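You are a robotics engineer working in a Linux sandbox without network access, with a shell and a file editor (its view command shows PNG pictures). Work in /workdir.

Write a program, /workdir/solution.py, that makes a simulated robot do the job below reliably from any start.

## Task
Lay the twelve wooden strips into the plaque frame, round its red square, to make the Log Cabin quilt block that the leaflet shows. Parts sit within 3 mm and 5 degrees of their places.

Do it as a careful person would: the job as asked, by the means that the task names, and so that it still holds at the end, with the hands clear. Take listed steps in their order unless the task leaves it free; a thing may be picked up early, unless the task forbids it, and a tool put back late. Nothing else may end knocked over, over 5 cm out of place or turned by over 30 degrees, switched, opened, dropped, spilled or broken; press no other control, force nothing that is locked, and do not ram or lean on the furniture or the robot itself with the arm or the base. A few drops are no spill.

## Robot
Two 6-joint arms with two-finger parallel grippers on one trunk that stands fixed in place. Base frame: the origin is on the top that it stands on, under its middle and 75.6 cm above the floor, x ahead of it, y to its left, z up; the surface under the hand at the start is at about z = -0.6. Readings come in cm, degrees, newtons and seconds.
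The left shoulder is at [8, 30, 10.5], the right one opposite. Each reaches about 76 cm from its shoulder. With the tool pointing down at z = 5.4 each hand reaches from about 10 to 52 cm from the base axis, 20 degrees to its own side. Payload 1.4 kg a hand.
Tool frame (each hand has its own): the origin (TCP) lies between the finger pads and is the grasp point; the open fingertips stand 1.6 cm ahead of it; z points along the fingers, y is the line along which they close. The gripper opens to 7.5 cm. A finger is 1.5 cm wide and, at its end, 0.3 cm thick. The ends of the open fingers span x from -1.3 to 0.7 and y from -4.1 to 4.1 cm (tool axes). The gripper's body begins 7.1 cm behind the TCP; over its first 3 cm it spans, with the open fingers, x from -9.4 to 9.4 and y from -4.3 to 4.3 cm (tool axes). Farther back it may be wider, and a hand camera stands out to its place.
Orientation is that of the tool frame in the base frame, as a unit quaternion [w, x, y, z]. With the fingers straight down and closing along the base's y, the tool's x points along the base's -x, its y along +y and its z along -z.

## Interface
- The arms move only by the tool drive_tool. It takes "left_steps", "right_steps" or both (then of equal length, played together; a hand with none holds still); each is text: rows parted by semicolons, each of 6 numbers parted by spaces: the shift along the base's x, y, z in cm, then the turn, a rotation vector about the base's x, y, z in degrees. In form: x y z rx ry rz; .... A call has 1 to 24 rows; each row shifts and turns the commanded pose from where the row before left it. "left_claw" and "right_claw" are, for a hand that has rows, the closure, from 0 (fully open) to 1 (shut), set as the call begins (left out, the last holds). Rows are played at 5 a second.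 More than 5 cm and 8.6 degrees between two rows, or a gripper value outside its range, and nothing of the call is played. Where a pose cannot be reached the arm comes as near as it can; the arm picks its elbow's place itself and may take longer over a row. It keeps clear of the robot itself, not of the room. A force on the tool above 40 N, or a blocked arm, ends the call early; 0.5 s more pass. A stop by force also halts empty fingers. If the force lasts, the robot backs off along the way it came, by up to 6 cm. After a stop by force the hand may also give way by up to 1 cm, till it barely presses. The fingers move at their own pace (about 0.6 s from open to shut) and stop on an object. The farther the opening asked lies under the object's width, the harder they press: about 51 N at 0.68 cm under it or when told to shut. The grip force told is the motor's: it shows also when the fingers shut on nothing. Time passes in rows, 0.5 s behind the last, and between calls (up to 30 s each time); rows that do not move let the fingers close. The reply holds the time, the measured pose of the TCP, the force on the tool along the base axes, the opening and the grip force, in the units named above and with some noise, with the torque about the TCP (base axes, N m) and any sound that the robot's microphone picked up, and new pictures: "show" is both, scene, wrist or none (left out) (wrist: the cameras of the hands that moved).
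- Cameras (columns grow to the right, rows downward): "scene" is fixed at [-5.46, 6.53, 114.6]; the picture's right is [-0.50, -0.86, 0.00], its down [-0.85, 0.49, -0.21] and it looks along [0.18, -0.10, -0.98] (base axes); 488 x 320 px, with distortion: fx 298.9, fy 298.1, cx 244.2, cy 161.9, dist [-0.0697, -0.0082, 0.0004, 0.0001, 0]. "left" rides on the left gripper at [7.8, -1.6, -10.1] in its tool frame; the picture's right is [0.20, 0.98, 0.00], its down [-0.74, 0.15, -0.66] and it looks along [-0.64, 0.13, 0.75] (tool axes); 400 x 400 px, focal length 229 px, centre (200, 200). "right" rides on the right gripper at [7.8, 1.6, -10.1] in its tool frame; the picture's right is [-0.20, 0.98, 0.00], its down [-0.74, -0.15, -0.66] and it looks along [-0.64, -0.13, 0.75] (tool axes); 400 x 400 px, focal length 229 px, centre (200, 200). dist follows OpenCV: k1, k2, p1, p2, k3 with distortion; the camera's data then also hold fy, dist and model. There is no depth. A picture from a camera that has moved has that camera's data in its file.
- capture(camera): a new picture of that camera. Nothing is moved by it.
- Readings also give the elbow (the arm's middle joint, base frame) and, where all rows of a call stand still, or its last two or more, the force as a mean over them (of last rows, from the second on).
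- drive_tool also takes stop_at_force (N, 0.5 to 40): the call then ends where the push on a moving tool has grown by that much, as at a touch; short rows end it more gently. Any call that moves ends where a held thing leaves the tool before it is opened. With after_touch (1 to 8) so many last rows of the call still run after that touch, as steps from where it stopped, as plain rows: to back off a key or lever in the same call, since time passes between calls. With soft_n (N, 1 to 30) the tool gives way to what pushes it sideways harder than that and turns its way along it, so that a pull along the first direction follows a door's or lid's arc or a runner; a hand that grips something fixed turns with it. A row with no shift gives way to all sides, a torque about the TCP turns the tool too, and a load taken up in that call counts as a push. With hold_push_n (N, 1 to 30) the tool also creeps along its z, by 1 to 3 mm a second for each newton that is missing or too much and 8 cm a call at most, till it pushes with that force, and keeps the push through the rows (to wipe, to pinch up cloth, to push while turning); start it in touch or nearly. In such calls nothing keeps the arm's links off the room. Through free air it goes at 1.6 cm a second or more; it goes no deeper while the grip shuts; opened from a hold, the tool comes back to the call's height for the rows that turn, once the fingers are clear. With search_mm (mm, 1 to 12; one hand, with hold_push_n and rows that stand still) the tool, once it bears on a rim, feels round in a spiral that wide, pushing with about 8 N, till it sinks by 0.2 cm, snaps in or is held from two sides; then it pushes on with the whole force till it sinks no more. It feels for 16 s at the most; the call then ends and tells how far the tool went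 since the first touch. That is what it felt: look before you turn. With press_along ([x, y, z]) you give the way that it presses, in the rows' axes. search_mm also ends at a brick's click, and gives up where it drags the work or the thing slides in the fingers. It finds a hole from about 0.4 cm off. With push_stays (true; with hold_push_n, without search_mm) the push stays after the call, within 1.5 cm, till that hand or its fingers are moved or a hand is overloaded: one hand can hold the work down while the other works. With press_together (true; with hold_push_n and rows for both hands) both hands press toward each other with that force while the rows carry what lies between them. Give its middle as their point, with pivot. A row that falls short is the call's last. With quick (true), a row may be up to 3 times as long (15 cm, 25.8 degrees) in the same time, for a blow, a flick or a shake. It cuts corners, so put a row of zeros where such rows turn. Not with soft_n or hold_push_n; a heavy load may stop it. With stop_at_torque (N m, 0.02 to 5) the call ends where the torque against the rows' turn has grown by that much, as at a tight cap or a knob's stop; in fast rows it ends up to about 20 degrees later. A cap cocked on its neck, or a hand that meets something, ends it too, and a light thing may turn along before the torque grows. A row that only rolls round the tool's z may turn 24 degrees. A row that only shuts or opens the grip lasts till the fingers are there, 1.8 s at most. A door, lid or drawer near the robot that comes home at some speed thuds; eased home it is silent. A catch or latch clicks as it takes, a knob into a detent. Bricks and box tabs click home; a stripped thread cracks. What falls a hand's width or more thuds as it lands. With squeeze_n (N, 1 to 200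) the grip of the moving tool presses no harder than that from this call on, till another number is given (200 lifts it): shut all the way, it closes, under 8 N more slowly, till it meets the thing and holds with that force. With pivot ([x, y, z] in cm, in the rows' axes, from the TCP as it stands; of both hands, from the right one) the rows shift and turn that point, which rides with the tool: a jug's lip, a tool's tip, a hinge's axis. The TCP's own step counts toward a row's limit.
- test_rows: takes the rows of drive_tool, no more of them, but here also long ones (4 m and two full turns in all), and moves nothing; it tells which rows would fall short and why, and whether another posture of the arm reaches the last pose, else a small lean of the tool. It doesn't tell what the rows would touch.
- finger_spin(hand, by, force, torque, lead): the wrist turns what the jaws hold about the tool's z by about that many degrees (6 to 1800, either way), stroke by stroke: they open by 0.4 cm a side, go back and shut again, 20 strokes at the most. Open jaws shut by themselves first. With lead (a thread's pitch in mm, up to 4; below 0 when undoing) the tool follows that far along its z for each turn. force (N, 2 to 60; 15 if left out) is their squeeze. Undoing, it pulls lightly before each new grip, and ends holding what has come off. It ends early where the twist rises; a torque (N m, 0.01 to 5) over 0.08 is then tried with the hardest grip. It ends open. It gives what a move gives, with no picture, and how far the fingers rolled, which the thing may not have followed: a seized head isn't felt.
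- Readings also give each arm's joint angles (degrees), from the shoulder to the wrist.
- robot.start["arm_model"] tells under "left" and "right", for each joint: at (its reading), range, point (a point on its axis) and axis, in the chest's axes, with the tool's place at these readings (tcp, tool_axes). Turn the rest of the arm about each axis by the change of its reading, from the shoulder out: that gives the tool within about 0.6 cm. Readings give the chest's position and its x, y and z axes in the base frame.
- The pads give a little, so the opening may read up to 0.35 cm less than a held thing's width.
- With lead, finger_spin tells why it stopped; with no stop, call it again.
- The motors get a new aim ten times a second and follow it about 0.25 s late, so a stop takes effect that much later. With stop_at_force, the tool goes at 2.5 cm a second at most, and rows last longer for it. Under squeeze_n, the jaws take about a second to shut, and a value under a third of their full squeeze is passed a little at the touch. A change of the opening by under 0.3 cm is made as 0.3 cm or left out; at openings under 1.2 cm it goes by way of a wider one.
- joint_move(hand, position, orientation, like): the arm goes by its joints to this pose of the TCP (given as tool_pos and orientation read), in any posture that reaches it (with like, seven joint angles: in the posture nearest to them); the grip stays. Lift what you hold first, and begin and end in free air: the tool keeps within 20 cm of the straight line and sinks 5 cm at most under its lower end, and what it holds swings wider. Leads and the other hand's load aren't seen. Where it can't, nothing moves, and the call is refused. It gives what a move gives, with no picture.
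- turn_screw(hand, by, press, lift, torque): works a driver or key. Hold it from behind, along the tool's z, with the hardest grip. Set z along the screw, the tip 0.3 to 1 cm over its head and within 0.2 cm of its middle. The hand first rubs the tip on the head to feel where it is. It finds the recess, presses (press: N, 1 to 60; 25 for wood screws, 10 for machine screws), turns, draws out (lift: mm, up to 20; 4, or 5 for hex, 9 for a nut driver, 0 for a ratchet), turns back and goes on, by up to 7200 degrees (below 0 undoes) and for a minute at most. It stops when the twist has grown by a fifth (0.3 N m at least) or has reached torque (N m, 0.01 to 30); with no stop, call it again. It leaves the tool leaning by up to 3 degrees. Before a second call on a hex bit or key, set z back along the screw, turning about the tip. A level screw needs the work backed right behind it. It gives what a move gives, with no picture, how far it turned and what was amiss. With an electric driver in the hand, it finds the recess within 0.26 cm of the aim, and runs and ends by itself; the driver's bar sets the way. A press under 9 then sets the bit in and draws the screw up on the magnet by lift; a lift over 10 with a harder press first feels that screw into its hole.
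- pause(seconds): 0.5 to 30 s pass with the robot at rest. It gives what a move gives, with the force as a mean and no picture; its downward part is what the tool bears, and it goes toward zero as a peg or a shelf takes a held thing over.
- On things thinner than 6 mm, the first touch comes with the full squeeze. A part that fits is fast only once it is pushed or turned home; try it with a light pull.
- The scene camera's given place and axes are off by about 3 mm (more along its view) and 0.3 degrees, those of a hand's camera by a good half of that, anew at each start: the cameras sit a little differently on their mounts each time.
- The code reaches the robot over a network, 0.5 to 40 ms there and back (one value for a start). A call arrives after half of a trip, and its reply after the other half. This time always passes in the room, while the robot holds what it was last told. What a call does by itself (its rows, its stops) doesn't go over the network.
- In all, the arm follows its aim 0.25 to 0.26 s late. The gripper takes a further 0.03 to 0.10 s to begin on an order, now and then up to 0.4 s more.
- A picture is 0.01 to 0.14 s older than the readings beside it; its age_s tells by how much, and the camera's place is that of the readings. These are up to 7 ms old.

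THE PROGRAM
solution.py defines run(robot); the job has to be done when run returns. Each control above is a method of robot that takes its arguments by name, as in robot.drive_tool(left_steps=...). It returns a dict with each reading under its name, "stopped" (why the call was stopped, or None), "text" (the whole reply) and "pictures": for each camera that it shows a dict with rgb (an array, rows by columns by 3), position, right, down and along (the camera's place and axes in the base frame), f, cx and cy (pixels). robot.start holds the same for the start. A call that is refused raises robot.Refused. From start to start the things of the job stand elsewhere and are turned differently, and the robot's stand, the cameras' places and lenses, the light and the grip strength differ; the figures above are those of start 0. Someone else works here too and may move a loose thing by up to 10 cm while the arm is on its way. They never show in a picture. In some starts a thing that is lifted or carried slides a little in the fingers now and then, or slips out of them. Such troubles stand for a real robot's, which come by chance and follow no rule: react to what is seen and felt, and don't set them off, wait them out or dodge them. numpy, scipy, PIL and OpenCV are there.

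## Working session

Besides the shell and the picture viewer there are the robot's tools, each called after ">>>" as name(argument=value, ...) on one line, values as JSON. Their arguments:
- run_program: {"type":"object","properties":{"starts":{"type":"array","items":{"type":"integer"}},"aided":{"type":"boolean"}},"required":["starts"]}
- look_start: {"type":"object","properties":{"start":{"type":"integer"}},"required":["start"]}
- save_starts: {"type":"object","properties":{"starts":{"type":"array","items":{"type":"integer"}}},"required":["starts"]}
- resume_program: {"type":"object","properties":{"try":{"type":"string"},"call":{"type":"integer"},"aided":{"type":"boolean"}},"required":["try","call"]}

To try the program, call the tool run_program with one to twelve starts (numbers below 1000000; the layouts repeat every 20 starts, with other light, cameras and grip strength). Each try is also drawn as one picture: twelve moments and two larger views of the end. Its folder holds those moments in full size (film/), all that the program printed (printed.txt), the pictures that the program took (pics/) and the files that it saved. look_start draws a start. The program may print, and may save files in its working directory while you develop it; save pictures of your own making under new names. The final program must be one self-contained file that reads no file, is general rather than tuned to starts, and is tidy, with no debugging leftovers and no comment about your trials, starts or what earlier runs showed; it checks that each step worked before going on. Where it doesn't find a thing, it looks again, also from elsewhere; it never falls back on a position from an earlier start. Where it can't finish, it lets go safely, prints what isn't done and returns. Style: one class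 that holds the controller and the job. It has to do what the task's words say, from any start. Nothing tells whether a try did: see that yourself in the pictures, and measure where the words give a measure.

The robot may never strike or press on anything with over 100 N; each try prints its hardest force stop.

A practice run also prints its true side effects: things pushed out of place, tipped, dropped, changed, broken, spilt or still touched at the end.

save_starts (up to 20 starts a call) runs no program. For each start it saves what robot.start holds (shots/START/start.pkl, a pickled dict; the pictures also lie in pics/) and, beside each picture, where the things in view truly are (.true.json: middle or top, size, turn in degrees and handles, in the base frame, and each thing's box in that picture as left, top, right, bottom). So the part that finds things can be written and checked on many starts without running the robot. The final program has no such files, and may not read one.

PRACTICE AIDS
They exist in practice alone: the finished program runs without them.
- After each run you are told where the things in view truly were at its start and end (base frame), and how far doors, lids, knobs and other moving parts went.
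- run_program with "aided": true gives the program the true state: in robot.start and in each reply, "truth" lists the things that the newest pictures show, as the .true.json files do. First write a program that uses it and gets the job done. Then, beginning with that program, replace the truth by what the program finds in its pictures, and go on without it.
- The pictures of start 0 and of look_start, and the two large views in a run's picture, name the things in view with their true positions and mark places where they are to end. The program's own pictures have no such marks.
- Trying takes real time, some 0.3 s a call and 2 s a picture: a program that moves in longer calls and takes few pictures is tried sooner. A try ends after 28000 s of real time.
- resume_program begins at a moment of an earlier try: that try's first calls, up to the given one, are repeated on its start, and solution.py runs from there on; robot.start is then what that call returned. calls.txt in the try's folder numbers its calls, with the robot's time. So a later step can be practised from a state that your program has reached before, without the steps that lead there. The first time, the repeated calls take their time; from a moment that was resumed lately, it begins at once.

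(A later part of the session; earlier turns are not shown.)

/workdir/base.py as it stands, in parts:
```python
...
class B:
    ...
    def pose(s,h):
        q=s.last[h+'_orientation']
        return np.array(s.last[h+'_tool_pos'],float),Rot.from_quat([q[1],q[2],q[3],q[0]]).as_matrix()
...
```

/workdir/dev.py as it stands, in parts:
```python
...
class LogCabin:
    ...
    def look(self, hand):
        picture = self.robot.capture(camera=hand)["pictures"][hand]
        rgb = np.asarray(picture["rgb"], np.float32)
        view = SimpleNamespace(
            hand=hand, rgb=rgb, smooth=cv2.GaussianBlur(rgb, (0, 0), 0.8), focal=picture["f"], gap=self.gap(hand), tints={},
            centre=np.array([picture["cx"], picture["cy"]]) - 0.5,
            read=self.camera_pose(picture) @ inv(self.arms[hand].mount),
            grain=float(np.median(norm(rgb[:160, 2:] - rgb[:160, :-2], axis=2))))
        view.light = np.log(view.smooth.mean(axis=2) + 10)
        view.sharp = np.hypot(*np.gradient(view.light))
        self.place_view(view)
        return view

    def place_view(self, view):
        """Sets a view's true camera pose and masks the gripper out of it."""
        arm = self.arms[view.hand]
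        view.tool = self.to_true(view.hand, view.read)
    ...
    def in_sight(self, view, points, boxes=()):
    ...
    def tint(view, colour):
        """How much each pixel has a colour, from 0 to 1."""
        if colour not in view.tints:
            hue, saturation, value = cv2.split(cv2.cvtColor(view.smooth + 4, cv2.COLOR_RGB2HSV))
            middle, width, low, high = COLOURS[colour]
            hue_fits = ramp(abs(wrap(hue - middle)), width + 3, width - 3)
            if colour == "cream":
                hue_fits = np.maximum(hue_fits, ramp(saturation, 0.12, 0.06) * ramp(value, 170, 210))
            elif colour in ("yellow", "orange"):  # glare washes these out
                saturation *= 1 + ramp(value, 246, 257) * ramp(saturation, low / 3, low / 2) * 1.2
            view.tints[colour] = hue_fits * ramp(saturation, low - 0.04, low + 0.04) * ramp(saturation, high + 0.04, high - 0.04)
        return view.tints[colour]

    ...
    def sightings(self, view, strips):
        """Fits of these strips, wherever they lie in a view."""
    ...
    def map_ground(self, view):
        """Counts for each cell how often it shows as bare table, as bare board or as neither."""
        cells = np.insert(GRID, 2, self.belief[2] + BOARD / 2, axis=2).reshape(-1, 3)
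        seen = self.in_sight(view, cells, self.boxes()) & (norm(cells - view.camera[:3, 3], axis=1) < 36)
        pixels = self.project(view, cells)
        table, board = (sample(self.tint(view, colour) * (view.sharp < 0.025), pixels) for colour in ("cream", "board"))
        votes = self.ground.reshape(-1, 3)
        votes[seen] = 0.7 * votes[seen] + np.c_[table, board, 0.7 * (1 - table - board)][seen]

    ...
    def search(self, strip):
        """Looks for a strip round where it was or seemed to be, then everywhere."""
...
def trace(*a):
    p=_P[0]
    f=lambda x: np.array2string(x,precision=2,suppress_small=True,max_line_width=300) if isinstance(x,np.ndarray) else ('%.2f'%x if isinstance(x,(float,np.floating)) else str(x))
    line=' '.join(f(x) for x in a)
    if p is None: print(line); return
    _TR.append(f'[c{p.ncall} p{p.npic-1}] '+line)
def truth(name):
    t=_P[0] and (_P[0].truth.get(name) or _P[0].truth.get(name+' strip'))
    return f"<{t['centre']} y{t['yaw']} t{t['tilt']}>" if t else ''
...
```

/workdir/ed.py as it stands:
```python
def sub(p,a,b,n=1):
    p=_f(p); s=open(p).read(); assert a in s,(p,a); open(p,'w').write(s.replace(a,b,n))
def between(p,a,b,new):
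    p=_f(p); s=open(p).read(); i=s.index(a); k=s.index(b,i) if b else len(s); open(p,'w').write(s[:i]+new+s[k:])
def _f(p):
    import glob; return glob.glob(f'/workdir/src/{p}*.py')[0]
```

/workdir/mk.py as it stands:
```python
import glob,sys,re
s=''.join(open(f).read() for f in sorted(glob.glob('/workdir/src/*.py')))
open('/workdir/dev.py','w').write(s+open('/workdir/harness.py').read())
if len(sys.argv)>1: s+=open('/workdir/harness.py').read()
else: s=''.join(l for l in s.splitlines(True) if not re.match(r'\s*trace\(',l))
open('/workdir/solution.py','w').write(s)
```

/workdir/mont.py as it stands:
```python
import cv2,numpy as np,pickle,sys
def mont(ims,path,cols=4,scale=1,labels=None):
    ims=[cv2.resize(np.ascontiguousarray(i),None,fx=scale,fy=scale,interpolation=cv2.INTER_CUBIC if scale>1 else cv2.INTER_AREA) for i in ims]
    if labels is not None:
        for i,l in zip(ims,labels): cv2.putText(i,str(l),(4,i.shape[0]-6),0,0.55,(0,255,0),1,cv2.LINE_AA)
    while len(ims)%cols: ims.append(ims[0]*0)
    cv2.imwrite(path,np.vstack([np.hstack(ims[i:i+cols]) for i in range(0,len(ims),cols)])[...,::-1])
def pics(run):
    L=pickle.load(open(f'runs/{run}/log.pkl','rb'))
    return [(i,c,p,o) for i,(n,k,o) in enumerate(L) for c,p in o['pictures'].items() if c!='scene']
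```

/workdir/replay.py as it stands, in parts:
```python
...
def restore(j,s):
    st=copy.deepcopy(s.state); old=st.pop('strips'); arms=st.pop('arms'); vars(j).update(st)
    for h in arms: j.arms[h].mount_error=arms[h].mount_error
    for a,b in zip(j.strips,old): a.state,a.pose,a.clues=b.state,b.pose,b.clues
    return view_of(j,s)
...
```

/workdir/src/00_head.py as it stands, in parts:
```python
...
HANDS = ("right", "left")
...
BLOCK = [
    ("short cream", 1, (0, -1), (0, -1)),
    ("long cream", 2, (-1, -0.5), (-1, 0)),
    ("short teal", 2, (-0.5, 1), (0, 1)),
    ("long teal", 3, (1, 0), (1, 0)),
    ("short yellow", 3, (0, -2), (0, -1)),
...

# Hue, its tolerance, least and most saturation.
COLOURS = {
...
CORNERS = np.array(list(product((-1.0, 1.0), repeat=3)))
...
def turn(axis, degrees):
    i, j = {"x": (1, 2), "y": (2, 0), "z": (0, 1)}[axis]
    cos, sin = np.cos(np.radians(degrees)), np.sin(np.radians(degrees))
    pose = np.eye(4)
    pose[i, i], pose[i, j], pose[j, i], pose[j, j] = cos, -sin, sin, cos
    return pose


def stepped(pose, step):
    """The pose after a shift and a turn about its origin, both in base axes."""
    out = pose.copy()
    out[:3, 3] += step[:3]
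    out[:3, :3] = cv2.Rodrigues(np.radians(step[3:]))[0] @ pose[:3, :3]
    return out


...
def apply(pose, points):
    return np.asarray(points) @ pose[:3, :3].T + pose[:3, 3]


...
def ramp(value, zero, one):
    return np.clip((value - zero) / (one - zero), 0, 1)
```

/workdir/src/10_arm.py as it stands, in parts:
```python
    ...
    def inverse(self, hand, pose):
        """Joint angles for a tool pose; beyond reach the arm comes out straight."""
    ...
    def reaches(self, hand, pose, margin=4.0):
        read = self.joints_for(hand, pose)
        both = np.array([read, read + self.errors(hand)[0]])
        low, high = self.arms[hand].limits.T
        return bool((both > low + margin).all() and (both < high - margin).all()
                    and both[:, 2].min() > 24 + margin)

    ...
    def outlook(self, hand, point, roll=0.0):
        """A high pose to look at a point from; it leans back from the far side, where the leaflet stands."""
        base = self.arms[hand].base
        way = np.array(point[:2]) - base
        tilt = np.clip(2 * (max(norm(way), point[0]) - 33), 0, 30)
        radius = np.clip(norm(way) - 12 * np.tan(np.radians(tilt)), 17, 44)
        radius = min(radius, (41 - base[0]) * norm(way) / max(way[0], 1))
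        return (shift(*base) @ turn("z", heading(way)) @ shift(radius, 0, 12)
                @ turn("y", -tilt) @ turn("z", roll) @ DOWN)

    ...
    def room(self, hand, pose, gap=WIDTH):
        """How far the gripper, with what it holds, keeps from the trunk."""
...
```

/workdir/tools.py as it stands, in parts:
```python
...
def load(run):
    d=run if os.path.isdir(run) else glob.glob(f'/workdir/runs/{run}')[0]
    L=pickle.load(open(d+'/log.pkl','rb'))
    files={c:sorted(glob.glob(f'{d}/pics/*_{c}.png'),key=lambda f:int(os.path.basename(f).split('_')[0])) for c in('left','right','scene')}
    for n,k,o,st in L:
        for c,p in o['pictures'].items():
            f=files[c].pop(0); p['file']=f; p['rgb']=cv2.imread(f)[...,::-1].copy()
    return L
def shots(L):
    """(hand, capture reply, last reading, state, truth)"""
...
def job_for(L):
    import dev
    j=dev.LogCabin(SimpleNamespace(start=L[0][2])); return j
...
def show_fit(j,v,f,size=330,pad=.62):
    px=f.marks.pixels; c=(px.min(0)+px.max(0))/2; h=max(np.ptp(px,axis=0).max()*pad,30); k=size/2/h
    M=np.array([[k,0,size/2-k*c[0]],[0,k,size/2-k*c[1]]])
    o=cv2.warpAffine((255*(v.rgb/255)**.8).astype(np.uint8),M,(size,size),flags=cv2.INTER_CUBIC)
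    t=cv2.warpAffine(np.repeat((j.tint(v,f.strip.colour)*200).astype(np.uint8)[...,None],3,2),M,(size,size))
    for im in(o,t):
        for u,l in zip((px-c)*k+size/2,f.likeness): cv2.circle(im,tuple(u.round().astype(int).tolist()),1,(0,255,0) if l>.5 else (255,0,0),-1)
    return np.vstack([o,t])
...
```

```bash
cd /workdir && export OMP_NUM_THREADS=1 OPENBLAS_NUM_THREADS=1; cat > sv.py <<'E'
from tools import *; import dev,re; from dev import *; from replay import restore
from multiprocessing import Pool
def runs(first='007'): return list({d.split('_')[1]:d for d in sorted(glob.glob('runs/*')) if d[5:8]>=first and d[5:8]!='009' and os.path.exists(d+'/log.pkl')}.values())
def one(d):
    cv2.setNumThreads(1); dev.trace=lambda *a:None; L=load(d); S=shots(L); j=job_for(L); R=[]
    last=int(re.search(r'p(\d+)\] survey',open(d+'/trace.txt').read())[1])
    for i in range(10,last+1):
        v=restore(j,S[i])
        for f in j.sightings(v,j.strips):
            t=S[i].truth.get(f.strip.name+' strip')
            if t and f.merit>.3: R.append(dict(run=d[5:],i=i,name=f.strip.name,merit=f.merit,good=norm(f.pose[:2,3]-t['centre'][:2])<1.8,im=show_fit(j,v,f,220)[:220] if f.merit>.5 else None))
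    return R
if __name__=='__main__':
    D=runs(*sys.argv[1:]); R=sum(Pool(2).map(one,D),[]); pickle.dump(R,open('sv.pkl','wb'))
    for n,*_ in BLOCK:
        best=[max([0]+[r['merit'] for r in R if r['run']==d[5:] and r['name']==n and r['good']]) for d in D]
        print(n.ljust(13),'best true',np.percentile(best,[0,10,25,50]),'false',np.array(sorted([r['merit'] for r in R if r['name']==n and not r['good']])[::-1][:4]))
E
python3 sv.py; python3 replay.py '0[01][08]_*' track,held,laid
```

```text
short cream   best true [0.86 0.94 0.95 0.95] false [0.92 0.92 0.92 0.68]
long cream    best true [0.87 0.92 0.93 0.95] false [0.8  0.79 0.7  0.68]
short teal    best true [0.45 0.68 0.84 0.87] false [0.85 0.81 0.47 0.46]
long teal     best true [0.46 0.78 0.88 0.92] false [0.84 0.31]
short yellow  best true [0.49 0.79 0.88 0.91] false [0.93 0.47 0.46 0.37]
long yellow   best true [0.86 0.89 0.9  0.92] false [0.39]
short blue    best true [0.   0.   0.31 0.77] false [0.49 0.47 0.46 0.44]
long blue     best true [0.85 0.9  0.92 0.93] false [0.49]
short orange  best true [0.77 0.88 0.9  0.92] false [0.94 0.92 0.51 0.49]
long orange   best true [0.83 0.86 0.89 0.92] false [0.91 0.48 0.45 0.45]
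short purple  best true [0.84 0.88 0.89 0.93] false [0.92 0.74 0.45 0.44]
long purple   best true [0.82 0.85 0.89 0.92] false [0.42]
track 396 fail 21 merit [0.17 0.28 0.5  0.69 0.78 0.84] |e| p50/90/100 [0.08 0.08 0.1  0.36 0.28 0.23] [0.33 0.34 0.49 2.21 1.54 0.72] [ 4.56  3.91  1.34 27.68 32.61  8.07]
[('008_start11', 92, 'long teal', 0, 6), ('008_start14', 25, 'short cream', 26, 17), ('008_start18', 44, 'short teal', 0, 9), ('008_start18', 47, 'short teal', 0, 6), ('010_start11', 46, 'short teal', 0, 7), ('010_start11', 56, 'short teal', 0, 6), ('010_start11', 65, 'short teal', 0, 9), ('010_start3', 42, 'short teal', 22, 15), ('010_start6', 26, 'short cream', 0, 9), ('010_start6', 65, 'long teal', 10, 5), ('010_start6', 78, 'long teal', 10, 5)]
held 577 fail 10 merit [0.   0.31 0.5  0.62 0.72 0.79] |e| p50/90/100 [0.02 0.01 0.03 0.42 0.26 0.07] [0.08 0.01 0.12 1.27 0.82 0.2 ] [0.22 0.04 0.37 4.54 2.8  0.73]
 vs first [0.02 0.01 0.03 0.48 0.31 0.07] [0.05 0.02 0.11 1.71 0.91 0.22] [0.09 0.03 0.21 2.59 2.42 0.48]
laid 185 fail 0 merit [0.58 0.77 0.8  0.84 0.89 0.92] |e| p50/90/100 [0.09 0.05 0.02 0.03 0.01 0.3 ] [0.27 0.25 0.03 0.09 0.02 2.33] [ 0.6   0.84  0.31  0.91  1.03 11.27]
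```

```bash
cd /workdir && export OMP_NUM_THREADS=1 OPENBLAS_NUM_THREADS=1; python3 - <<'E'
from ed import *
between('00','# Hue, its tolerance','DOWN = ','''# Hue, its tolerance, least and most saturation, in a light that makes the gripper this grey.
GREY = np.array([1.11, 1.02, 0.87], np.float32)
COLOURS = {
    "red": (0, 11, 0.3, 2), "orange": (26, 11, 0.52, 2), "yellow": (54, 16, 0.43, 2),
    "teal": (165, 26, 0.19, 2), "blue": (222, 15, 0.19, 2), "purple": (297, 32, 0.14, 2),
    "cream": (45, 14, -1, 0.42), "table": (39, 10, 0.12, 0.42), "board": (125, 75, -1, 0.2),
}

''')
sub('20','''        self.place_view(view)
        return view
''','''        self.place_view(view)
        gripper = view.smooth[150:380, 70:330][cv2.erode(view.hidden, np.ones((21, 21), np.uint8))[150:380, 70:330] > 0]
        cast = (gripper.mean(axis=0) / gripper.mean() / GREY) ** ramp(view.smooth.max(axis=2, keepdims=True), 280, 200)
        view.hsv = cv2.cvtColor(view.smooth / cast + 4, cv2.COLOR_RGB2HSV)
        return view
''')
sub('20','cv2.split(cv2.cvtColor(view.smooth + 4, cv2.COLOR_RGB2HSV))','cv2.split(view.hsv)')
sub('20','ramp(saturation, 0.12, 0.06) * ramp(value, 170, 210)','ramp(saturation, 0.24, 0.18) * ramp(value, 180, 215)')
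sub('40','for colour in ("cream", "board"))','for colour in ("table", "board"))')
E
python3 mk.py dbg; sed -i "s/im=show_fit(j,v,f,220)\[:220\] if/err=f.pose[:3,3]-t['centre'],im=show_fit(j,v,f,220,1.2)[:220] if/" sv.py; python3 sv.py; python3 replay.py '0[01][08]_*' track,held,laid | grep -v "^\[" ; python3 - <<'E'
from tools import *
R=sorted([r for r in pickle.load(open('sv.pkl','rb')) if not r['good'] and r['merit']>.55],key=lambda r:-r['merit'])[:18]
for r in R: print(r['run'],r['i'],r['name'],round(r['merit'],2),r['err'])
mont([r['im'] for r in R],'v/a.png',6)
E
```

```text
short cream   best true [0.86 0.93 0.95 0.95] false [0.92 0.92 0.91 0.7 ]
long cream    best true [0.93 0.93 0.94 0.95] false [0.81 0.6  0.59 0.59]
short teal    best true [0.47 0.8  0.88 0.9 ] false [0.85 0.85 0.48 0.45]
long teal     best true [0.43 0.86 0.91 0.93] false [0.85]
short yellow  best true [0.83 0.89 0.91 0.92] false [0.93 0.47 0.46 0.37]
long yellow   best true [0.89 0.9  0.91 0.94] false [0.39]
short blue    best true [0.   0.41 0.65 0.79] false [0.5  0.48 0.47 0.46]
long blue     best true [0.85 0.9  0.92 0.95] false [0.31]
short orange  best true [0.86 0.89 0.91 0.94] false [0.96 0.92 0.51 0.49]
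long orange   best true [0.85 0.89 0.92 0.93] false [0.91 0.47 0.45 0.41]
short purple  best true [0.86 0.89 0.91 0.93] false [0.94 0.46 0.45 0.44]
long purple   best true [0.84 0.86 0.9  0.93] false []
track 396 fail 3 merit [0.38 0.71 0.74 0.77 0.81 0.85] |e| p50/90/100 [0.1  0.09 0.11 0.4  0.31 0.26] [0.33 0.34 0.53 2.5  1.74 0.81] [ 4.56  3.91  1.42 27.68 32.61  8.04]
held 577 fail 1 merit [0.23 0.55 0.62 0.68 0.76 0.83] |e| p50/90/100 [0.02 0.01 0.03 0.44 0.27 0.08] [0.09 0.02 0.12 1.37 0.83 0.2 ] [0.22 0.04 0.35 4.53 2.8  0.96]
 vs first [0.02 0.01 0.04 0.5  0.31 0.07] [0.05 0.02 0.12 1.85 0.91 0.23] [0.11 0.03 0.19 2.62 2.1  0.49]
laid 185 fail 0 merit [0.66 0.79 0.82 0.85 0.89 0.92] |e| p50/90/100 [0.09 0.05 0.02 0.03 0.01 0.31] [0.27 0.25 0.03 0.09 0.02 2.33] [ 0.6   0.84  0.32  0.92  1.02 11.26]
010_start8 15 short orange 0.96 [-1.32 -1.57 -0.55]
010_start8 14 short purple 0.94 [-0.94 -1.84 -0.77]
010_start8 20 short yellow 0.93 [-1.56 -1.01  0.41]
008_start7 17 short orange 0.92 [  9.37 -57.5    0.49]
008_start15 19 short cream 0.92 [  7.51 -42.46   0.8 ]
008_start15 18 short cream 0.92 [ 35.58 -33.06   0.92]
008_start15 18 short cream 0.91 [ 35.63 -33.05   0.88]
010_start8 19 long orange 0.91 [-1.66 -1.21  0.01]
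007_start2 15 short teal 0.85 [ 1.52  1.16 -0.09]
010_start8 21 long teal 0.85 [-1.84 -1.08  0.4 ]
008_start9 15 short teal 0.85 [ 1.77  0.64 -0.59]
010_start8 21 long cream 0.81 [-1.94 -1.3   0.36]
010_start8 16 short cream 0.7 [ 24.02 -37.28  -0.76]
008_start14 18 short cream 0.66 [ 16.48 -48.47  -0.83]
007_start0 16 short cream 0.64 [ 27.81 -44.97  -0.9 ]
010_start8 16 short cream 0.63 [ 21.44 -35.84  -0.12]
010_start3 17 short cream 0.62 [ 19.7  -38.58  -0.24]
008_start9 22 short cream 0.61 [-46.58 -41.12  -1.17]
```

View /workdir/v/a.png

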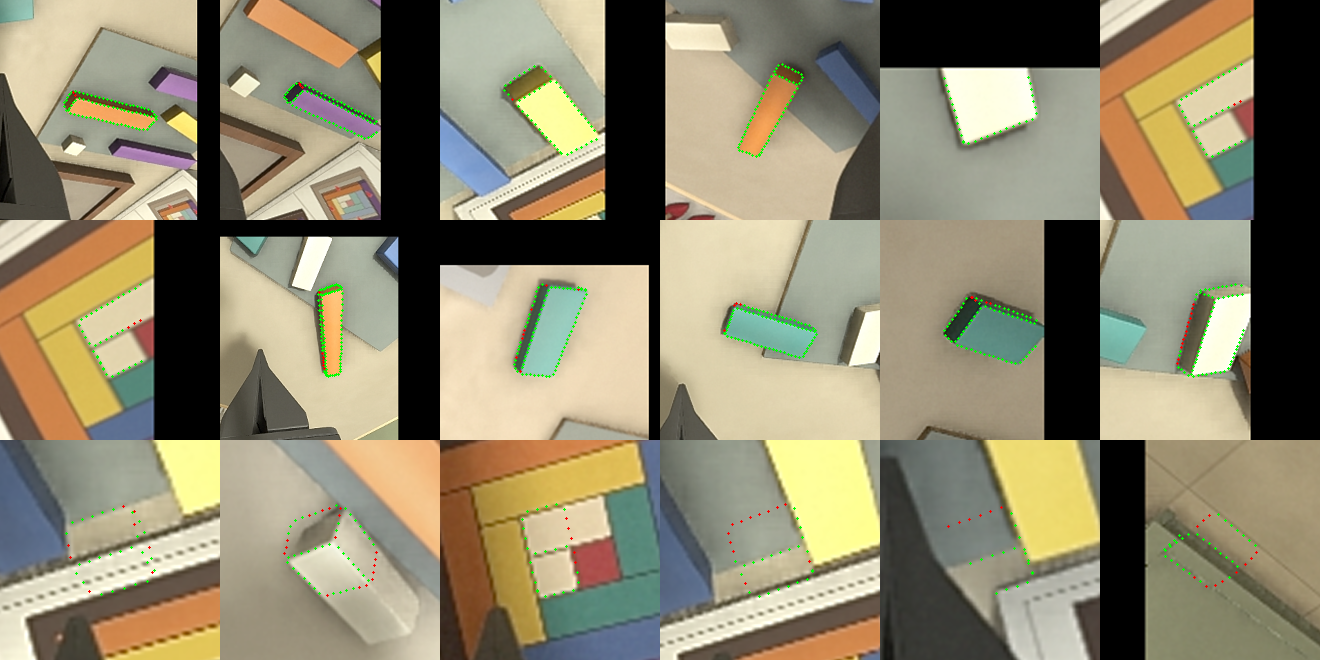

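```bash
cd /workdir && export OMP_NUM_THREADS=1 OPENBLAS_NUM_THREADS=1; cat > cov.py <<'E'
from tools import *; import dev; from dev import *; from replay import restore
L=load('010_start1'); S=shots(L); j=job_for(L); V={'left':restore(j,S[12]),'right':restore(j,S[20])}
rng=np.random.default_rng(0)
RINGS={"left":[(42,0,(-8,-26,-44)),(28,0,(-85,-62,-38,-14)),(17,70,(-85,-50,-15))],
 "right":[(27,0,(75,52)),(42,0,(30,10,-8,-26,-44,-62)),(27,0,(-105,-82,-58,-34,-10,14)),(17,-70,(35,0,-35,-70,-100))]}
X,Y=np.meshgrid(np.arange(56,-8,-2.),np.arange(32,-68,-2.),indexing='ij'); N=12; C=np.zeros(X.shape+(N,),int)
for k in range(N):
    j.belief[4:]=0
    for h in HANDS:
        e=np.r_[0,0,0,rng.normal(size=3)*1]
        for r,roll,azs in RINGS[h]:
            for az in azs:
                v=V[h]; P=j.outlook(h,j.arms[h].base+r*turn('z',az)[:2,0],roll)
                if k==0 and (j.room(h,P,0)<2 or not j.reaches(h,P)): print(h,r,az,j.room(h,P,0),j.inverse(h,P))
                v.read=stepped(P,e); j.place_view(v)
                c=apply(turn('z',k*15),CORNERS[1::2]*(4.9,1.2,1)); ok=np.ones(X.size,bool)
                for d in c: ok&=j.in_sight(v,np.c_[X.ravel(),Y.ravel(),0*X.ravel()+.7]+d)
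                ok&=np.hypot(X-v.camera[0,3],Y-v.camera[1,3]).ravel()<1.3*(v.camera[2,3]-.7)
                C[...,k]+=ok.reshape(X.shape)
print('   '+''.join('|' if y%10==0 else ' ' for y in Y[0]))
for i in range(len(X)): print('%2d '%X[i,0]+''.join('#' if min(np.hypot(x-6,abs(y)-30),np.hypot(x,y)+2)<9 else str(min(9,int(np.percentile(c,20)))).replace('0','.') for x,y,c in zip(X[i],Y[i],C[i])))
E
python3 cov.py
```

```text
    |    |    |    |    |    |    |    |    |    |   
56 ..................................................
54 ..................................................
52 .......................1111.11.....11111..........
50 ....1111...............11122222111111221...1......
48 111112331.1211.......1.22222233222222322..1111....
46 11112333221223221..111222221223222224332.1111111..
44 21112333222333322111233322112222222233321111121...
42 32111122222333322122233322111112112343321123221...
40 22111111222344432212333321111111112333211233232111
38 22111111211333332112322231111112223322111223432211
36 22112222122332222212132231111112223321211123322111
34 12212222123322222322123332111123223212111222221211
32 11222332123321333322223332211223332122222211221222
30 ...11222233222122332212332211122221122223222222223
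28 ....11111222221223331.12221..111...113323222222233
26 ....11...233322233222.2221....11....11223332222222
24 ...111...13442223322211211....1.....11122332211133
22 112221...12332333422121111....111.1111..2222222222
20 1222211..1223233334221...1....11112211...121221112
18 22332111.111233444432111.111.122222221...112211112
16 2233221111..124443322111..1111122233221.1122322111
14 ####22211....23333221111...11#####3322221112332211
12 #####221.....2233222111.....#######222221.12322221
10 ######11....12223221.......#########3322...2323322
 8 ######1111122232221........#########3322...1223333
 6 ######112222223###1........#########2231..11211122
 4 ######..111112#####1.......#########33221112331111
 2 ######...1111#######111....#########3321111233211.
 0 #####........#######11111...#######222211.13322111
-2 ####.........#######11111....#####22221...12222211
-4 ..............#####.1111........112211....12222211
-6 ...............###.............1112111....11111211
```

```bash
cd /workdir && export OMP_NUM_THREADS=1 OPENBLAS_NUM_THREADS=1; python3 - <<'E'
from ed import *
sub('10','np.radians(tilt)), 17, 44)','np.radians(tilt)), 14, 44)')
s=open('cov.py').read(); i=s.index('RINGS='); k=s.index('X,Y=')
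open('cov.py','w').write(s[:i]+'''RINGS={"left":[(42,0,(-8,-26,-44)),(30,0,(-82,-60,-38,-16)),(19,0,(-20,-50,-80)),(15,80,(-70,-30))],
 "right":[(27,0,(78,55)),(42,0,(28,10,-8,-26,-44)),(30,0,(-100,-78,-56,-34,-12,10)),(19,0,(40,10,-20,-50,-80,-110)),(15,-80,(-90,-50,-10,30))]}
'''+s[k:])
E
python3 mk.py dbg; python3 cov.py
```

```text
    |    |    |    |    |    |    |    |    |    |   
56 ..................................................
54 ..................................................
52 ........................111..111...11122..........
50 1...11111...............1122223211111222...1......
48 211113332.1211...1...1122222233332223322..1111....
46 221113333212232111..1123222112333222343211111111..
44 22111333312333322111122332211233422234331121122...
42 2211112222234443212223332211122332223332123323211.
40 11111111222344443212224221.224423112331232333321..
38 2121233231133332221233331112344231222223332443221.
36 212223333123332211223323211333433223224333333221..
34 212224433123223122223333222333433332345343222221..
32 11.22443223322333222233222223332123345444311121122
30 11.12223333345322333222222222322222334443211312222
28 11..2223323454443332221222222222222333322233222222
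26 11112223224544445432211232232122332331122233233332
24 11112233123444544333211222232222332221212343343221
22 .1112232234444443343331112222211222222223344332211
20 11111222234334544554432121221111111122223333332211
18 11111111233344444555422221111111111113333233343321
16 2111111123333344444432221..11.11111222222223333221
14 ####11.1223333343333221.....1#####2212122222343321
12 #####1111222223322221.......#######322122111233332
10 ######11122211111111.......#########32122222223332
 8 ######1111111111211........#########33223333234332
 6 ######...122212###211......#########32222332333322
 4 ######..112222#####11111...#########22222322233322
 2 ######...1122#######211111.#########22122223342211
 0 #####....1122#######111111..#######22.122222332211
-2 ####.........#######.1111....#####211.111122333111
-4 ..............#####...........1111111.111112332211
-6 ...............###............1111...111...13332..
```

```bash
cd /workdir && ./T 010_start4 "short teal" 1 60 130 | grep -v STEP | head -14; echo; ./T 008_start7 "long orange" 1 30 130 | grep -v STEP | head -10; echo; ./T 010_start6 "short cream" 1 30 130 | grep -v STEP | head -12; echo; ./T 010_start8 "long purple" 1 70 170 | grep -v "STEP\|held" | head -36
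```

```text
[c119 p38] grip short teal right [2.7 4.4 4.4] [70.85 58.58 46.11 76.68 72.57 80.14]
[c121 p39] track short teal 0.82 0.82 61 2 [-0.75 0.39 0.59 -1.15 2.76 1.03] [12.08 19.3 0.63] 0.06 <[12.5, 18.9, 0.2] y-9.0 t0>
[c124 p39] grip short teal left [5.2 4.4 4.4] [ 36.95 -1.74 137.12 62.36 80.73 26.76]
[c125 p39] grip short teal left [5.2 4.4 4.4] [ 36.95 -1.74 137.12 62.36 80.73 26.76]
[c127 p40] track short teal 0.89 0.89 60 2 [-0.08 -0.22 -0.44 -0. 0.12 -2.51] [12.01 19.08 0.2 ] 0.06 <[12.5, 18.9, 0.2] y-9.0 t0>
[c129 p40] grip short teal right [3.74 4.08 4.08] [71.01 60.19 43.74 78.89 70.13 81.76]
[c130 p40] grip short teal right [3.74 4.08 4.08] [71.01 60.19 43.74 78.89 70.13 81.76]
[c133 p41] track short teal 0.80 0.80 61 2 [ 0.07 0.24 0.53 -0. -0.16 2.79] [12.07 19.32 0.72] 0.10 <[12.5, 18.9, 0.2] y-9.0 t0>
[c136 p41] grip short teal left [5.2 4.4 4.4] [ 36.83 -2.01 137.11 62.57 80.71 26.92]
[c137 p41] grip short teal left [5.2 4.4 4.4] [ 36.83 -2.01 137.11 62.57 80.71 26.92]
[c139 p42] track short teal 0.88 0.88 61 2 [-0.07 -0.26 -0.49 -0.04 0.12 -2.69] [12. 19.06 0.23] 0.04 <[12.5, 18.9, 0.2] y-9.0 t0>
[c141 p42] grip short teal right [3.78 4.06 4.06] [71.03 60.24 43.55 79.09 70.19 81.68]
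[c142 p42] grip short teal right [3.78 4.06 4.06] [71.03 60.24 43.55 79.09 70.19 81.68]
[c145 p43] track short teal 0.83 0.83 61 2 [ 0.08 0.2 0.48 0.05 -0.08 2.82] [12.08 19.26 0.72] 0.06 <[12.5, 18.9, 0.2] y-9.0 t0>

[c342 p88] grip long orange ('right', np.float64(1.7), np.float64(4.4)) [-43.09 33.35 81.51 58.82 90.9 20.36]
[c344 p89] track long orange 0.91 0.91 99 2 [-0.12 0.04 -0.13 0.15 -0.41 0.01] [ 36.23 -56.88 1.28] 4.13 <[36.3, -56.5, 1.2] y117.
[c345 p89] grip long orange ('right', np.float64(0.0), np.float64(4.4)) [-44.7 43.66 66.36 72.93 87.11 18.58]
[c347 p90] track long orange 0.93 0.93 85 2 [-0.1 0.2 0.18 1.16 0.1 -0.14] [ 36.14 -56.68 1.46] 5.29 <[36.3, -56.5, 1.2] y117.0 t5
[c348 p90] grip long orange ('right', np.float64(1.0), np.float64(4.4)) [-43.57 33.31 81.54 59.52 89.7 20.14]
[c349 p90] grip long orange ('right', np.float64(1.0), np.float64(4.4)) [-43.57 33.31 81.54 59.52 89.7 20.14]
[c351 p91] track long orange 0.90 0.90 98 2 [ 0.17 -0. -0.13 -0.89 -0.48 0.2 ] [ 36.31 -56.68 1.32] 4.41 <[36.3, -56.5, 1.2] y117.
[c352 p91] grip long orange ('right', np.float64(0.0), np.float64(4.4)) [-44.63 43.34 66.83 72.71 86.66 18.57]
[c354 p92] track long orange 0.93 0.93 84 2 [-0.19 -0.01 0.1 0.13 1.32 -0.14] [ 36.13 -56.69 1.42] 4.64 <[36.3, -56.5, 1.2] y117.0
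[c355 p92] grip long orange ('right', np.float64(1.0), np.float64(4.4)) [-43.09 33.41 81.4 59.64 90.87 20.45]

[c56 p23] grip short cream right [2.7 4.4 7.5] [ 67.11 58.36 39.1 64.88 100.62 34.53]
[c58 p24] track short cream 0.91 0.91 77 2 [-0.4 0.09 0.45 -0.72 -0.33 -0.72] [27.39 19.41 1.56] 0.87 <[27.9, 19.2, 0.9] y-58.0 t0
[c61 p24] grip short cream left [3.2 4.4 7.5] [ 36.61 -7.45 132.78 55.24 90.65 -112.89]
[c62 p24] grip short cream left [3.2 4.4 7.5] [ 36.61 -7.45 132.78 55.24 90.65 -112.89]
[c65 p25] track short cream 0.83 0.83 61 2 [ 3.17 -1.12 -0.54 -0.57 -0.03 1.35] [30.55 18.3 1.02] 0.29 <[30.8, 18.2, 0.9] y-57.0 t
[c68 p25] grip short cream right [2.72 3.4 7.5 ] [ 52.68 54.2 53.36 64.86 71.15 112.08]
[c69 p25] grip short cream right [2.72 3.4 7.5 ] [ 52.68 54.2 53.36 64.86 71.15 112.08]
[c72 p26] track short cream 0.96 0.96 40 2 [-0.32 0.3 0.33 -8.59 3.12 0.43] [30.24 18.6 1.35] 8.89 <[30.8, 18.2, 0.9] y-57.0 t0>
[c75 p26] grip short cream left [3.2 3.73 7.5 ] [ 24.2 10.2 114.62 54.62 81.13 -33.5 ]
[c76 p26] grip short cream left [3.2 3.73 7.5 ] [ 24.2 10.2 114.62 54.62 81.13 -33.5 ]
[c78 p27] track short cream 0.95 0.95 60 2 [ 0.2 -0.46 -0.41 8.12 -3.15 -1.04] [30.44 18.14 0.94] 0.17 <[30.8, 18.2, 0.9] y-57.0 t
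[c79 p27] grip short cream left [2.5 3.51 7.5 ] [ 30.18 12.19 113.65 54.13 89.83 -28.6 ]

[c417 p106] grip long purple left [3.2 4.4 7.5] [24.02 24.11 98.7 56.25 88.36 25.05]
[c419 p107] track long purple 0.81 0.81 74 2 [ 0.09 -1.58 0.16 1.72 -0.42 0.23] [37.17 12.82 0.64] 0.63 <[37.4, 14.2, 0.8] y2.0 t0>
[c420 p107] grip long purple left [2.5 4.4 7.5] [27.01 25.87 95.67 57.85 90.14 28.26]
[c422 p108] track long purple 0.74 0.74 86 2 [0.01 0.23 0.19 0.29 0.95 0.55] [37.19 13.05 0.83] 0.36 <[37.4, 14.2, 0.8] y2.0 t0>
[c424 p108] grip long purple right [2.7 4.4 7.5] [ 57.48 57.55 40.66 70.28 106.06 54.08]
[c425 p108] grip long purple right [2.7 4.4 7.5] [ 57.48 57.55 40.66 70.28 106.06 54.08]
[c428 p109] track long purple 0.83 0.83 93 2 [-0.61 1.39 0.8 0.54 -0.58 -0.74] [36.57 14.44 1.63] 0.71 <[37.4, 14.2, 0.8] y2.0 t0>
[c431 p109] grip long purple left [3.2 4.4 7.5] [25.47 23.28 97.13 59.66 90.71 26.53]
[c432 p109] grip long purple left [3.2 4.4 7.5] [25.47 23.28 97.13 59.66 90.71 26.53]
[c434 p110] track long purple 0.82 0.82 73 2 [ 0.56 -1.64 -0.99 -0.88 -0.27 0.21] [37.14 12.8 0.65] 0.55 <[37.4, 14.2, 0.8] y2.0 t0>
[c435 p110] grip long purple left [2.5 4.4 7.5] [27.01 25.88 95.66 57.91 90.05 28.29]
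[c437 p111] track long purple 0.80 0.80 75 2 [ 0.13 0.34 -0.25 -3.66 -1.69 0.12] [37.26 13.14 0.39] 4.45 <[37.4, 14.2, 0.8] y2.0 t0>
[c438 p111] grip long purple left [2.5 4.4 7.5] [ 25.18 23.06 100.37 52.93 87.44 26.66]
[c442 p111] closed long purple 2.30 [-0.08 0.03 -0.09 -0.1 -0.14 -0.09] [0.6, -0.3, -0.6]
[c443 p111] LOST long purple [37.13 13.19 3.08] <[37.0, 14.3, 0.8] y2.0 t0>
[c447 p113] found long purple [37.03 12.67 0.6 ] <[37.0, 14.3, 0.8] y2.0 t0>
[c449 p113] grip long purple right [2.7 4.4 7.5] [ 58.24 57.27 41.91 70.28 108.5 55.38]
[c452 p114] track long purple 0.79 0.79 101 2 [-0.81 1.79 1.01 2.23 0.74 -0.03] [36.22 14.47 1.61] 0.83 <[37.0, 14.3, 0.8] y2.0 t0>
[c455 p114] grip long purple left [3.2 4.4 7.5] [25.75 22.47 98.31 59.15 90.83 26.57]
[c456 p114] grip long purple left [3.2 4.4 7.5] [25.75 22.47 98.31 59.15 90.83 26.57]
[c458 p115] track long purple 0.84 0.84 73 2 [ 0.53 -1.57 -0.95 -0.87 -0.04 0.35] [36.75 12.9 0.66] 0.49 <[37.0, 14.3, 0.8] y2.0 t0>
[c459 p115] grip long purple left [2.5 4.4 7.5] [27.17 25.12 96.74 57.65 90.08 28.35]
[c461 p116] track long purple 0.77 0.77 87 2 [0.07 0.2 0.21 0.28 1.01 0.53] [36.82 13.09 0.87] 0.56 <[37.0, 14.3, 0.8] y2.0 t0>
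[c462 p116] grip long purple left [2.5 4.4 7.5] [26.72 25.91 95.19 59.45 89.87 28.43]
[c465 p116] closed long purple 2.27 [-0.03 -0.1 -0.05 0.05 0.16 -0.17] [0.0, -0.5, 1.0]
[c468 p117] set down long purple [15.02 -1.25 2.26] [ 75.9 24.79 97.96 57.63 90.11 -14.32]
[c471 p118] let go [ 0.03 0.01 -0.14 -0.14 0.21 0. ] [0.1, 0.4, 0.6]
[c477 p118] grip long purple right [0.7 4.4 7.5] [ 72.95 12.94 114.6 52.66 89.84 -17.06]
[c479 p119] track long purple 0.82 0.82 94 2 [ 0.11 1.5 0.53 0.6 0.21 -0.06] [15.13 -1.49 0.71] 0.62 <[16.3, -1.9, 0.0] y-89.0 t0>
[c480 p119] grip long purple right [0. 4.4 7.5] [ 73.33 14.97 110.64 54.07 89.47 -16.62]
[c482 p120] track long purple 0.71 0.71 83 2 [ 0.1 -0.04 0.05 -0.45 -0.43 -0.1 ] [15.23 -1.53 0.77] 0.02 <[16.3, -1.9, 0.0] y-89.0 t0>
[c483 p120] grip long purple right [0. 4.4 7.5] [ 73.45 15.2 110.26 54.53 90.01 -16.4 ]
[c486 p120] closed long purple 2.27 [-0.03 0.04 0.05 0.04 -0.29 -0.26] [0.6, -0.1, 0.7]
[c489 p121] LOST long purple [20.65 -2.79 6.16] <[17.9, -2.5, 0.4] y-95.0 t158>
[c492 p122] found long purple [16.8 -3.94 0.46] <[17.9, -2.5, 0.4] y-95.0 t158>
[c494 p122] grip long purple right [0.7 4.4 7.5] [ 81.99 12.68 117.85 50.52 112.21 -1.71]
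```

```bash
cd /workdir && ./T 008_start15 "long purple" 1 30 150 | grep -v "STEP" | head -7; ./T 010_start8 "long purple" 44 70 170 | grep -v "STEP" | head -22; python3 - <<'E'
from tools import *
L=pickle.load(open(f'runs/010_start8/log.pkl','rb'))
for c in(442,443,487,489,490): n,k,o,st=L[c]; print(c,n,{a:(b if not isinstance(b,str) else len(b.split(';'))) for a,b in k.items()},{a:b for a,b in o.items() if 'gap' in a or 'grasp' in a or a in('stopped','sound','time_s') or 'tool_pos' in a})
E
```

```text
[c452 p109] grip long purple ('right', np.float64(0.7), np.float64(4.4)) [49.82 47.73 57.95 72.23 91.34 53.58]
[c454 p110] track long purple 0.37 0.16 75 2 [-0.21 0.5 0.42 -0.8 2.32 0.84] [34.36 6.86 1.87] 0.07 <[29.3, 6.8, 1.4] y-3.0 t0>
[c454 p110] LOST long purple [34.56 6.36 1.45] <[29.3, 6.8, 1.4] y-3.0 t0>
[c462 p113] found long purple [28.87 7.12 1. ] <[29.3, 6.8, 1.4] y-3.0 t0>
[c464 p113] grip long purple ('right', np.float64(0.7), np.float64(4.4)) [55.09 39.03 74.15 63.87 89.04 58.28]
[c467 p114] track long purple 0.85 0.85 97 2 [-0.2 0.03 0.79 -2.25 0.98 0.05] [28.67 7.14 1.79] 0.72 <[29.3, 6.8, 1.4] y-3.0 t0>
[c468 p114] grip long purple ('right', np.float64(0.0), np.float64(4.4)) [55.52 41.3 68.52 69.64 89.52 58.64]
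[c482 p120] track long purple 0.71 0.71 83 2 [ 0.1 -0.04 0.05 -0.45 -0.43 -0.1 ] [15.23 -1.53 0.77] 0.02 <[16.3, -1.9, 0.0] y-89.0 t0>
[c483 p120] grip long purple right [0. 4.4 7.5] [ 73.45 15.2 110.26 54.53 90.01 -16.4 ]
[c486 p120] closed long purple 2.27 [-0.03 0.04 0.05 0.04 -0.29 -0.26] [0.6, -0.1, 0.7]
[c488 p121] held long purple 1 0.68 0.68 64 [-0.1 0.01 0.12 1.82 -0.45 -0.25] [-1.91 0.01 2.01] 2.27
[c488 p121] held long purple 4 0.78 0.78 70 [-0.2 -0.01 0.48 -3.15 -2.91 -0.85] [-2.01 -0.01 2.38] 2.27
[c489 p121] !! {'stopped': 'stopped in row 4 (right hand): the held thing left the tool; the commanded pose is now the measured one', 'stopped in row 4 (right hand)': 'th
[c489 p121] LOST long purple [20.65 -2.79 6.16] <[17.9, -2.5, 0.4] y-95.0 t158>
[c492 p122] found long purple [16.8 -3.94 0.46] <[17.9, -2.5, 0.4] y-95.0 t158>
[c494 p122] grip long purple right [0.7 4.4 7.5] [ 81.99 12.68 117.85 50.52 112.21 -1.71]
[c496 p123] track long purple 0.87 0.87 78 2 [-0.02 1.96 0.61 2.92 2.63 0.14] [16.78 -1.98 1.07] 19.25 <[17.9, -2.5, 0.4] y-95.0 t158>
[c497 p123] grip long purple right [0. 4.4 7.5] [ 80.88 13.24 114.48 50.38 109.16 -3.02]
[c499 p124] track long purple 0.80 0.80 80 2 [ 0.06 -0.08 0.04 -0.66 -2.91 -0.65] [16.84 -2.07 1.11] 22.20 <[17.9, -2.5, 0.4] y-95.0 t158>
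[c500 p124] grip long purple right [0. 4.4 7.5] [ 82.35 13.92 114.38 50.8 112.19 -0.83]
[c503 p124] closed long purple 2.30 [ 0.11 0.07 -0.02 0.05 -0.26 0.1 ] [-0.1, 0.4, 0.9]
[c505 p125] held long purple 1 0.74 0.74 65 [-0.06 0.01 0.02 -1.8 -0.9 -0.73] [-1.82 0.01 1.82] 2.30
[c507 p126] held long purple 0.15 0.71 0.71 66 [-0.01 0. 0. -0.07 0.02 -0.01] [-1.83 0.01 1.82] 2.30
[c507 p126] hover long purple bite 0.70 [-0.48 0.81 3.69 0.61 0.79 -0.66]
[c513 p127] held long purple 0.15 0.77 0.77 66 [ 0.01 0. 0. -0.06 0.09 0.01] [-1.82 0.01 1.82] 2.30
[c513 p127] slid long purple [-0.45 0.02 0.93 -0.22 -0.36 0.04] [1.5, 0.0, -0.4]
[c515 p128] held long purple 0.15 0.77 0.77 66 [ 0. -0. -0. -0.05 0.03 0.01] [-1.82 0.01 1.82] 2.30
[c515 p128] slid long purple [-0.53 -0.01 1.14 0.15 0.08 0.15] [1.5, 1.7, -0.5]
[c517 p129] held long purple 0.15 0.76 0.76 67 [ 0. 0. -0. -0.08 0.02 0.01] [-1.82 0.01 1.82] 2.30
442 drive_tool {'left_claw': 1.0, 'left_steps': 3} {'stopped': None, 'time_s': 573.0, 'left_tool_pos': [35.5, 13.97, 2.37], 'left_finger_gap': 2.3, 'left_grasp_force': 54.2, 'right_tool_pos': [26.58, -43.04, 11.31], 'right_finger_gap': 0.0, 'right_grasp_force': 42.0}
443 drive_tool {'left_steps': 5} {'stopped': 'stopped in row 5 (left hand): the held thing left the tool; the commanded pose is now the measured one', 'time_s': 574.4, 'left_tool_pos': [35.36, 13.99, 5.08], 'left_finger_gap': 0.0, 'left_grasp_force': 42.0, 'right_tool_pos': [26.58, -43.04, 11.31], 'right_finger_gap': 0.0, 'right_grasp_force': 41.3}
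487 drive_tool {'right_steps': 5} {'stopped': None, 'time_s': 639.7, 'left_tool_pos': [25.02, 42.4, 12.79], 'left_finger_gap': 0.0, 'left_grasp_force': 42.1, 'right_tool_pos': [15.04, -1.47, 5.09], 'right_finger_gap': 2.27, 'right_grasp_force': 54.1}
489 drive_tool {'right_steps': 15} {'stopped': 'stopped in row 4 (right hand): the held thing left the tool; the commanded pose is now the measured one', 'time_s': 641.0, 'left_tool_pos': [25.03, 42.4, 12.79], 'left_finger_gap': 0.0, 'left_grasp_force': 41.5, 'right_tool_pos': [20.83, -2.75, 8.1], 'right_finger_gap': 0.0, 'right_grasp_force': 41.4}
490 drive_tool {'right_claw': 1.0, 'right_steps': 21} {'stopped': None, 'time_s': 645.7, 'left_tool_pos': [25.06, 42.39, 12.78], 'left_finger_gap': 0.0, 'left_grasp_force': 41.9, 'right_tool_pos': [26.71, -42.95, 11.76], 'right_finger_gap': 0.0, 'right_grasp_force': 41.6}
```

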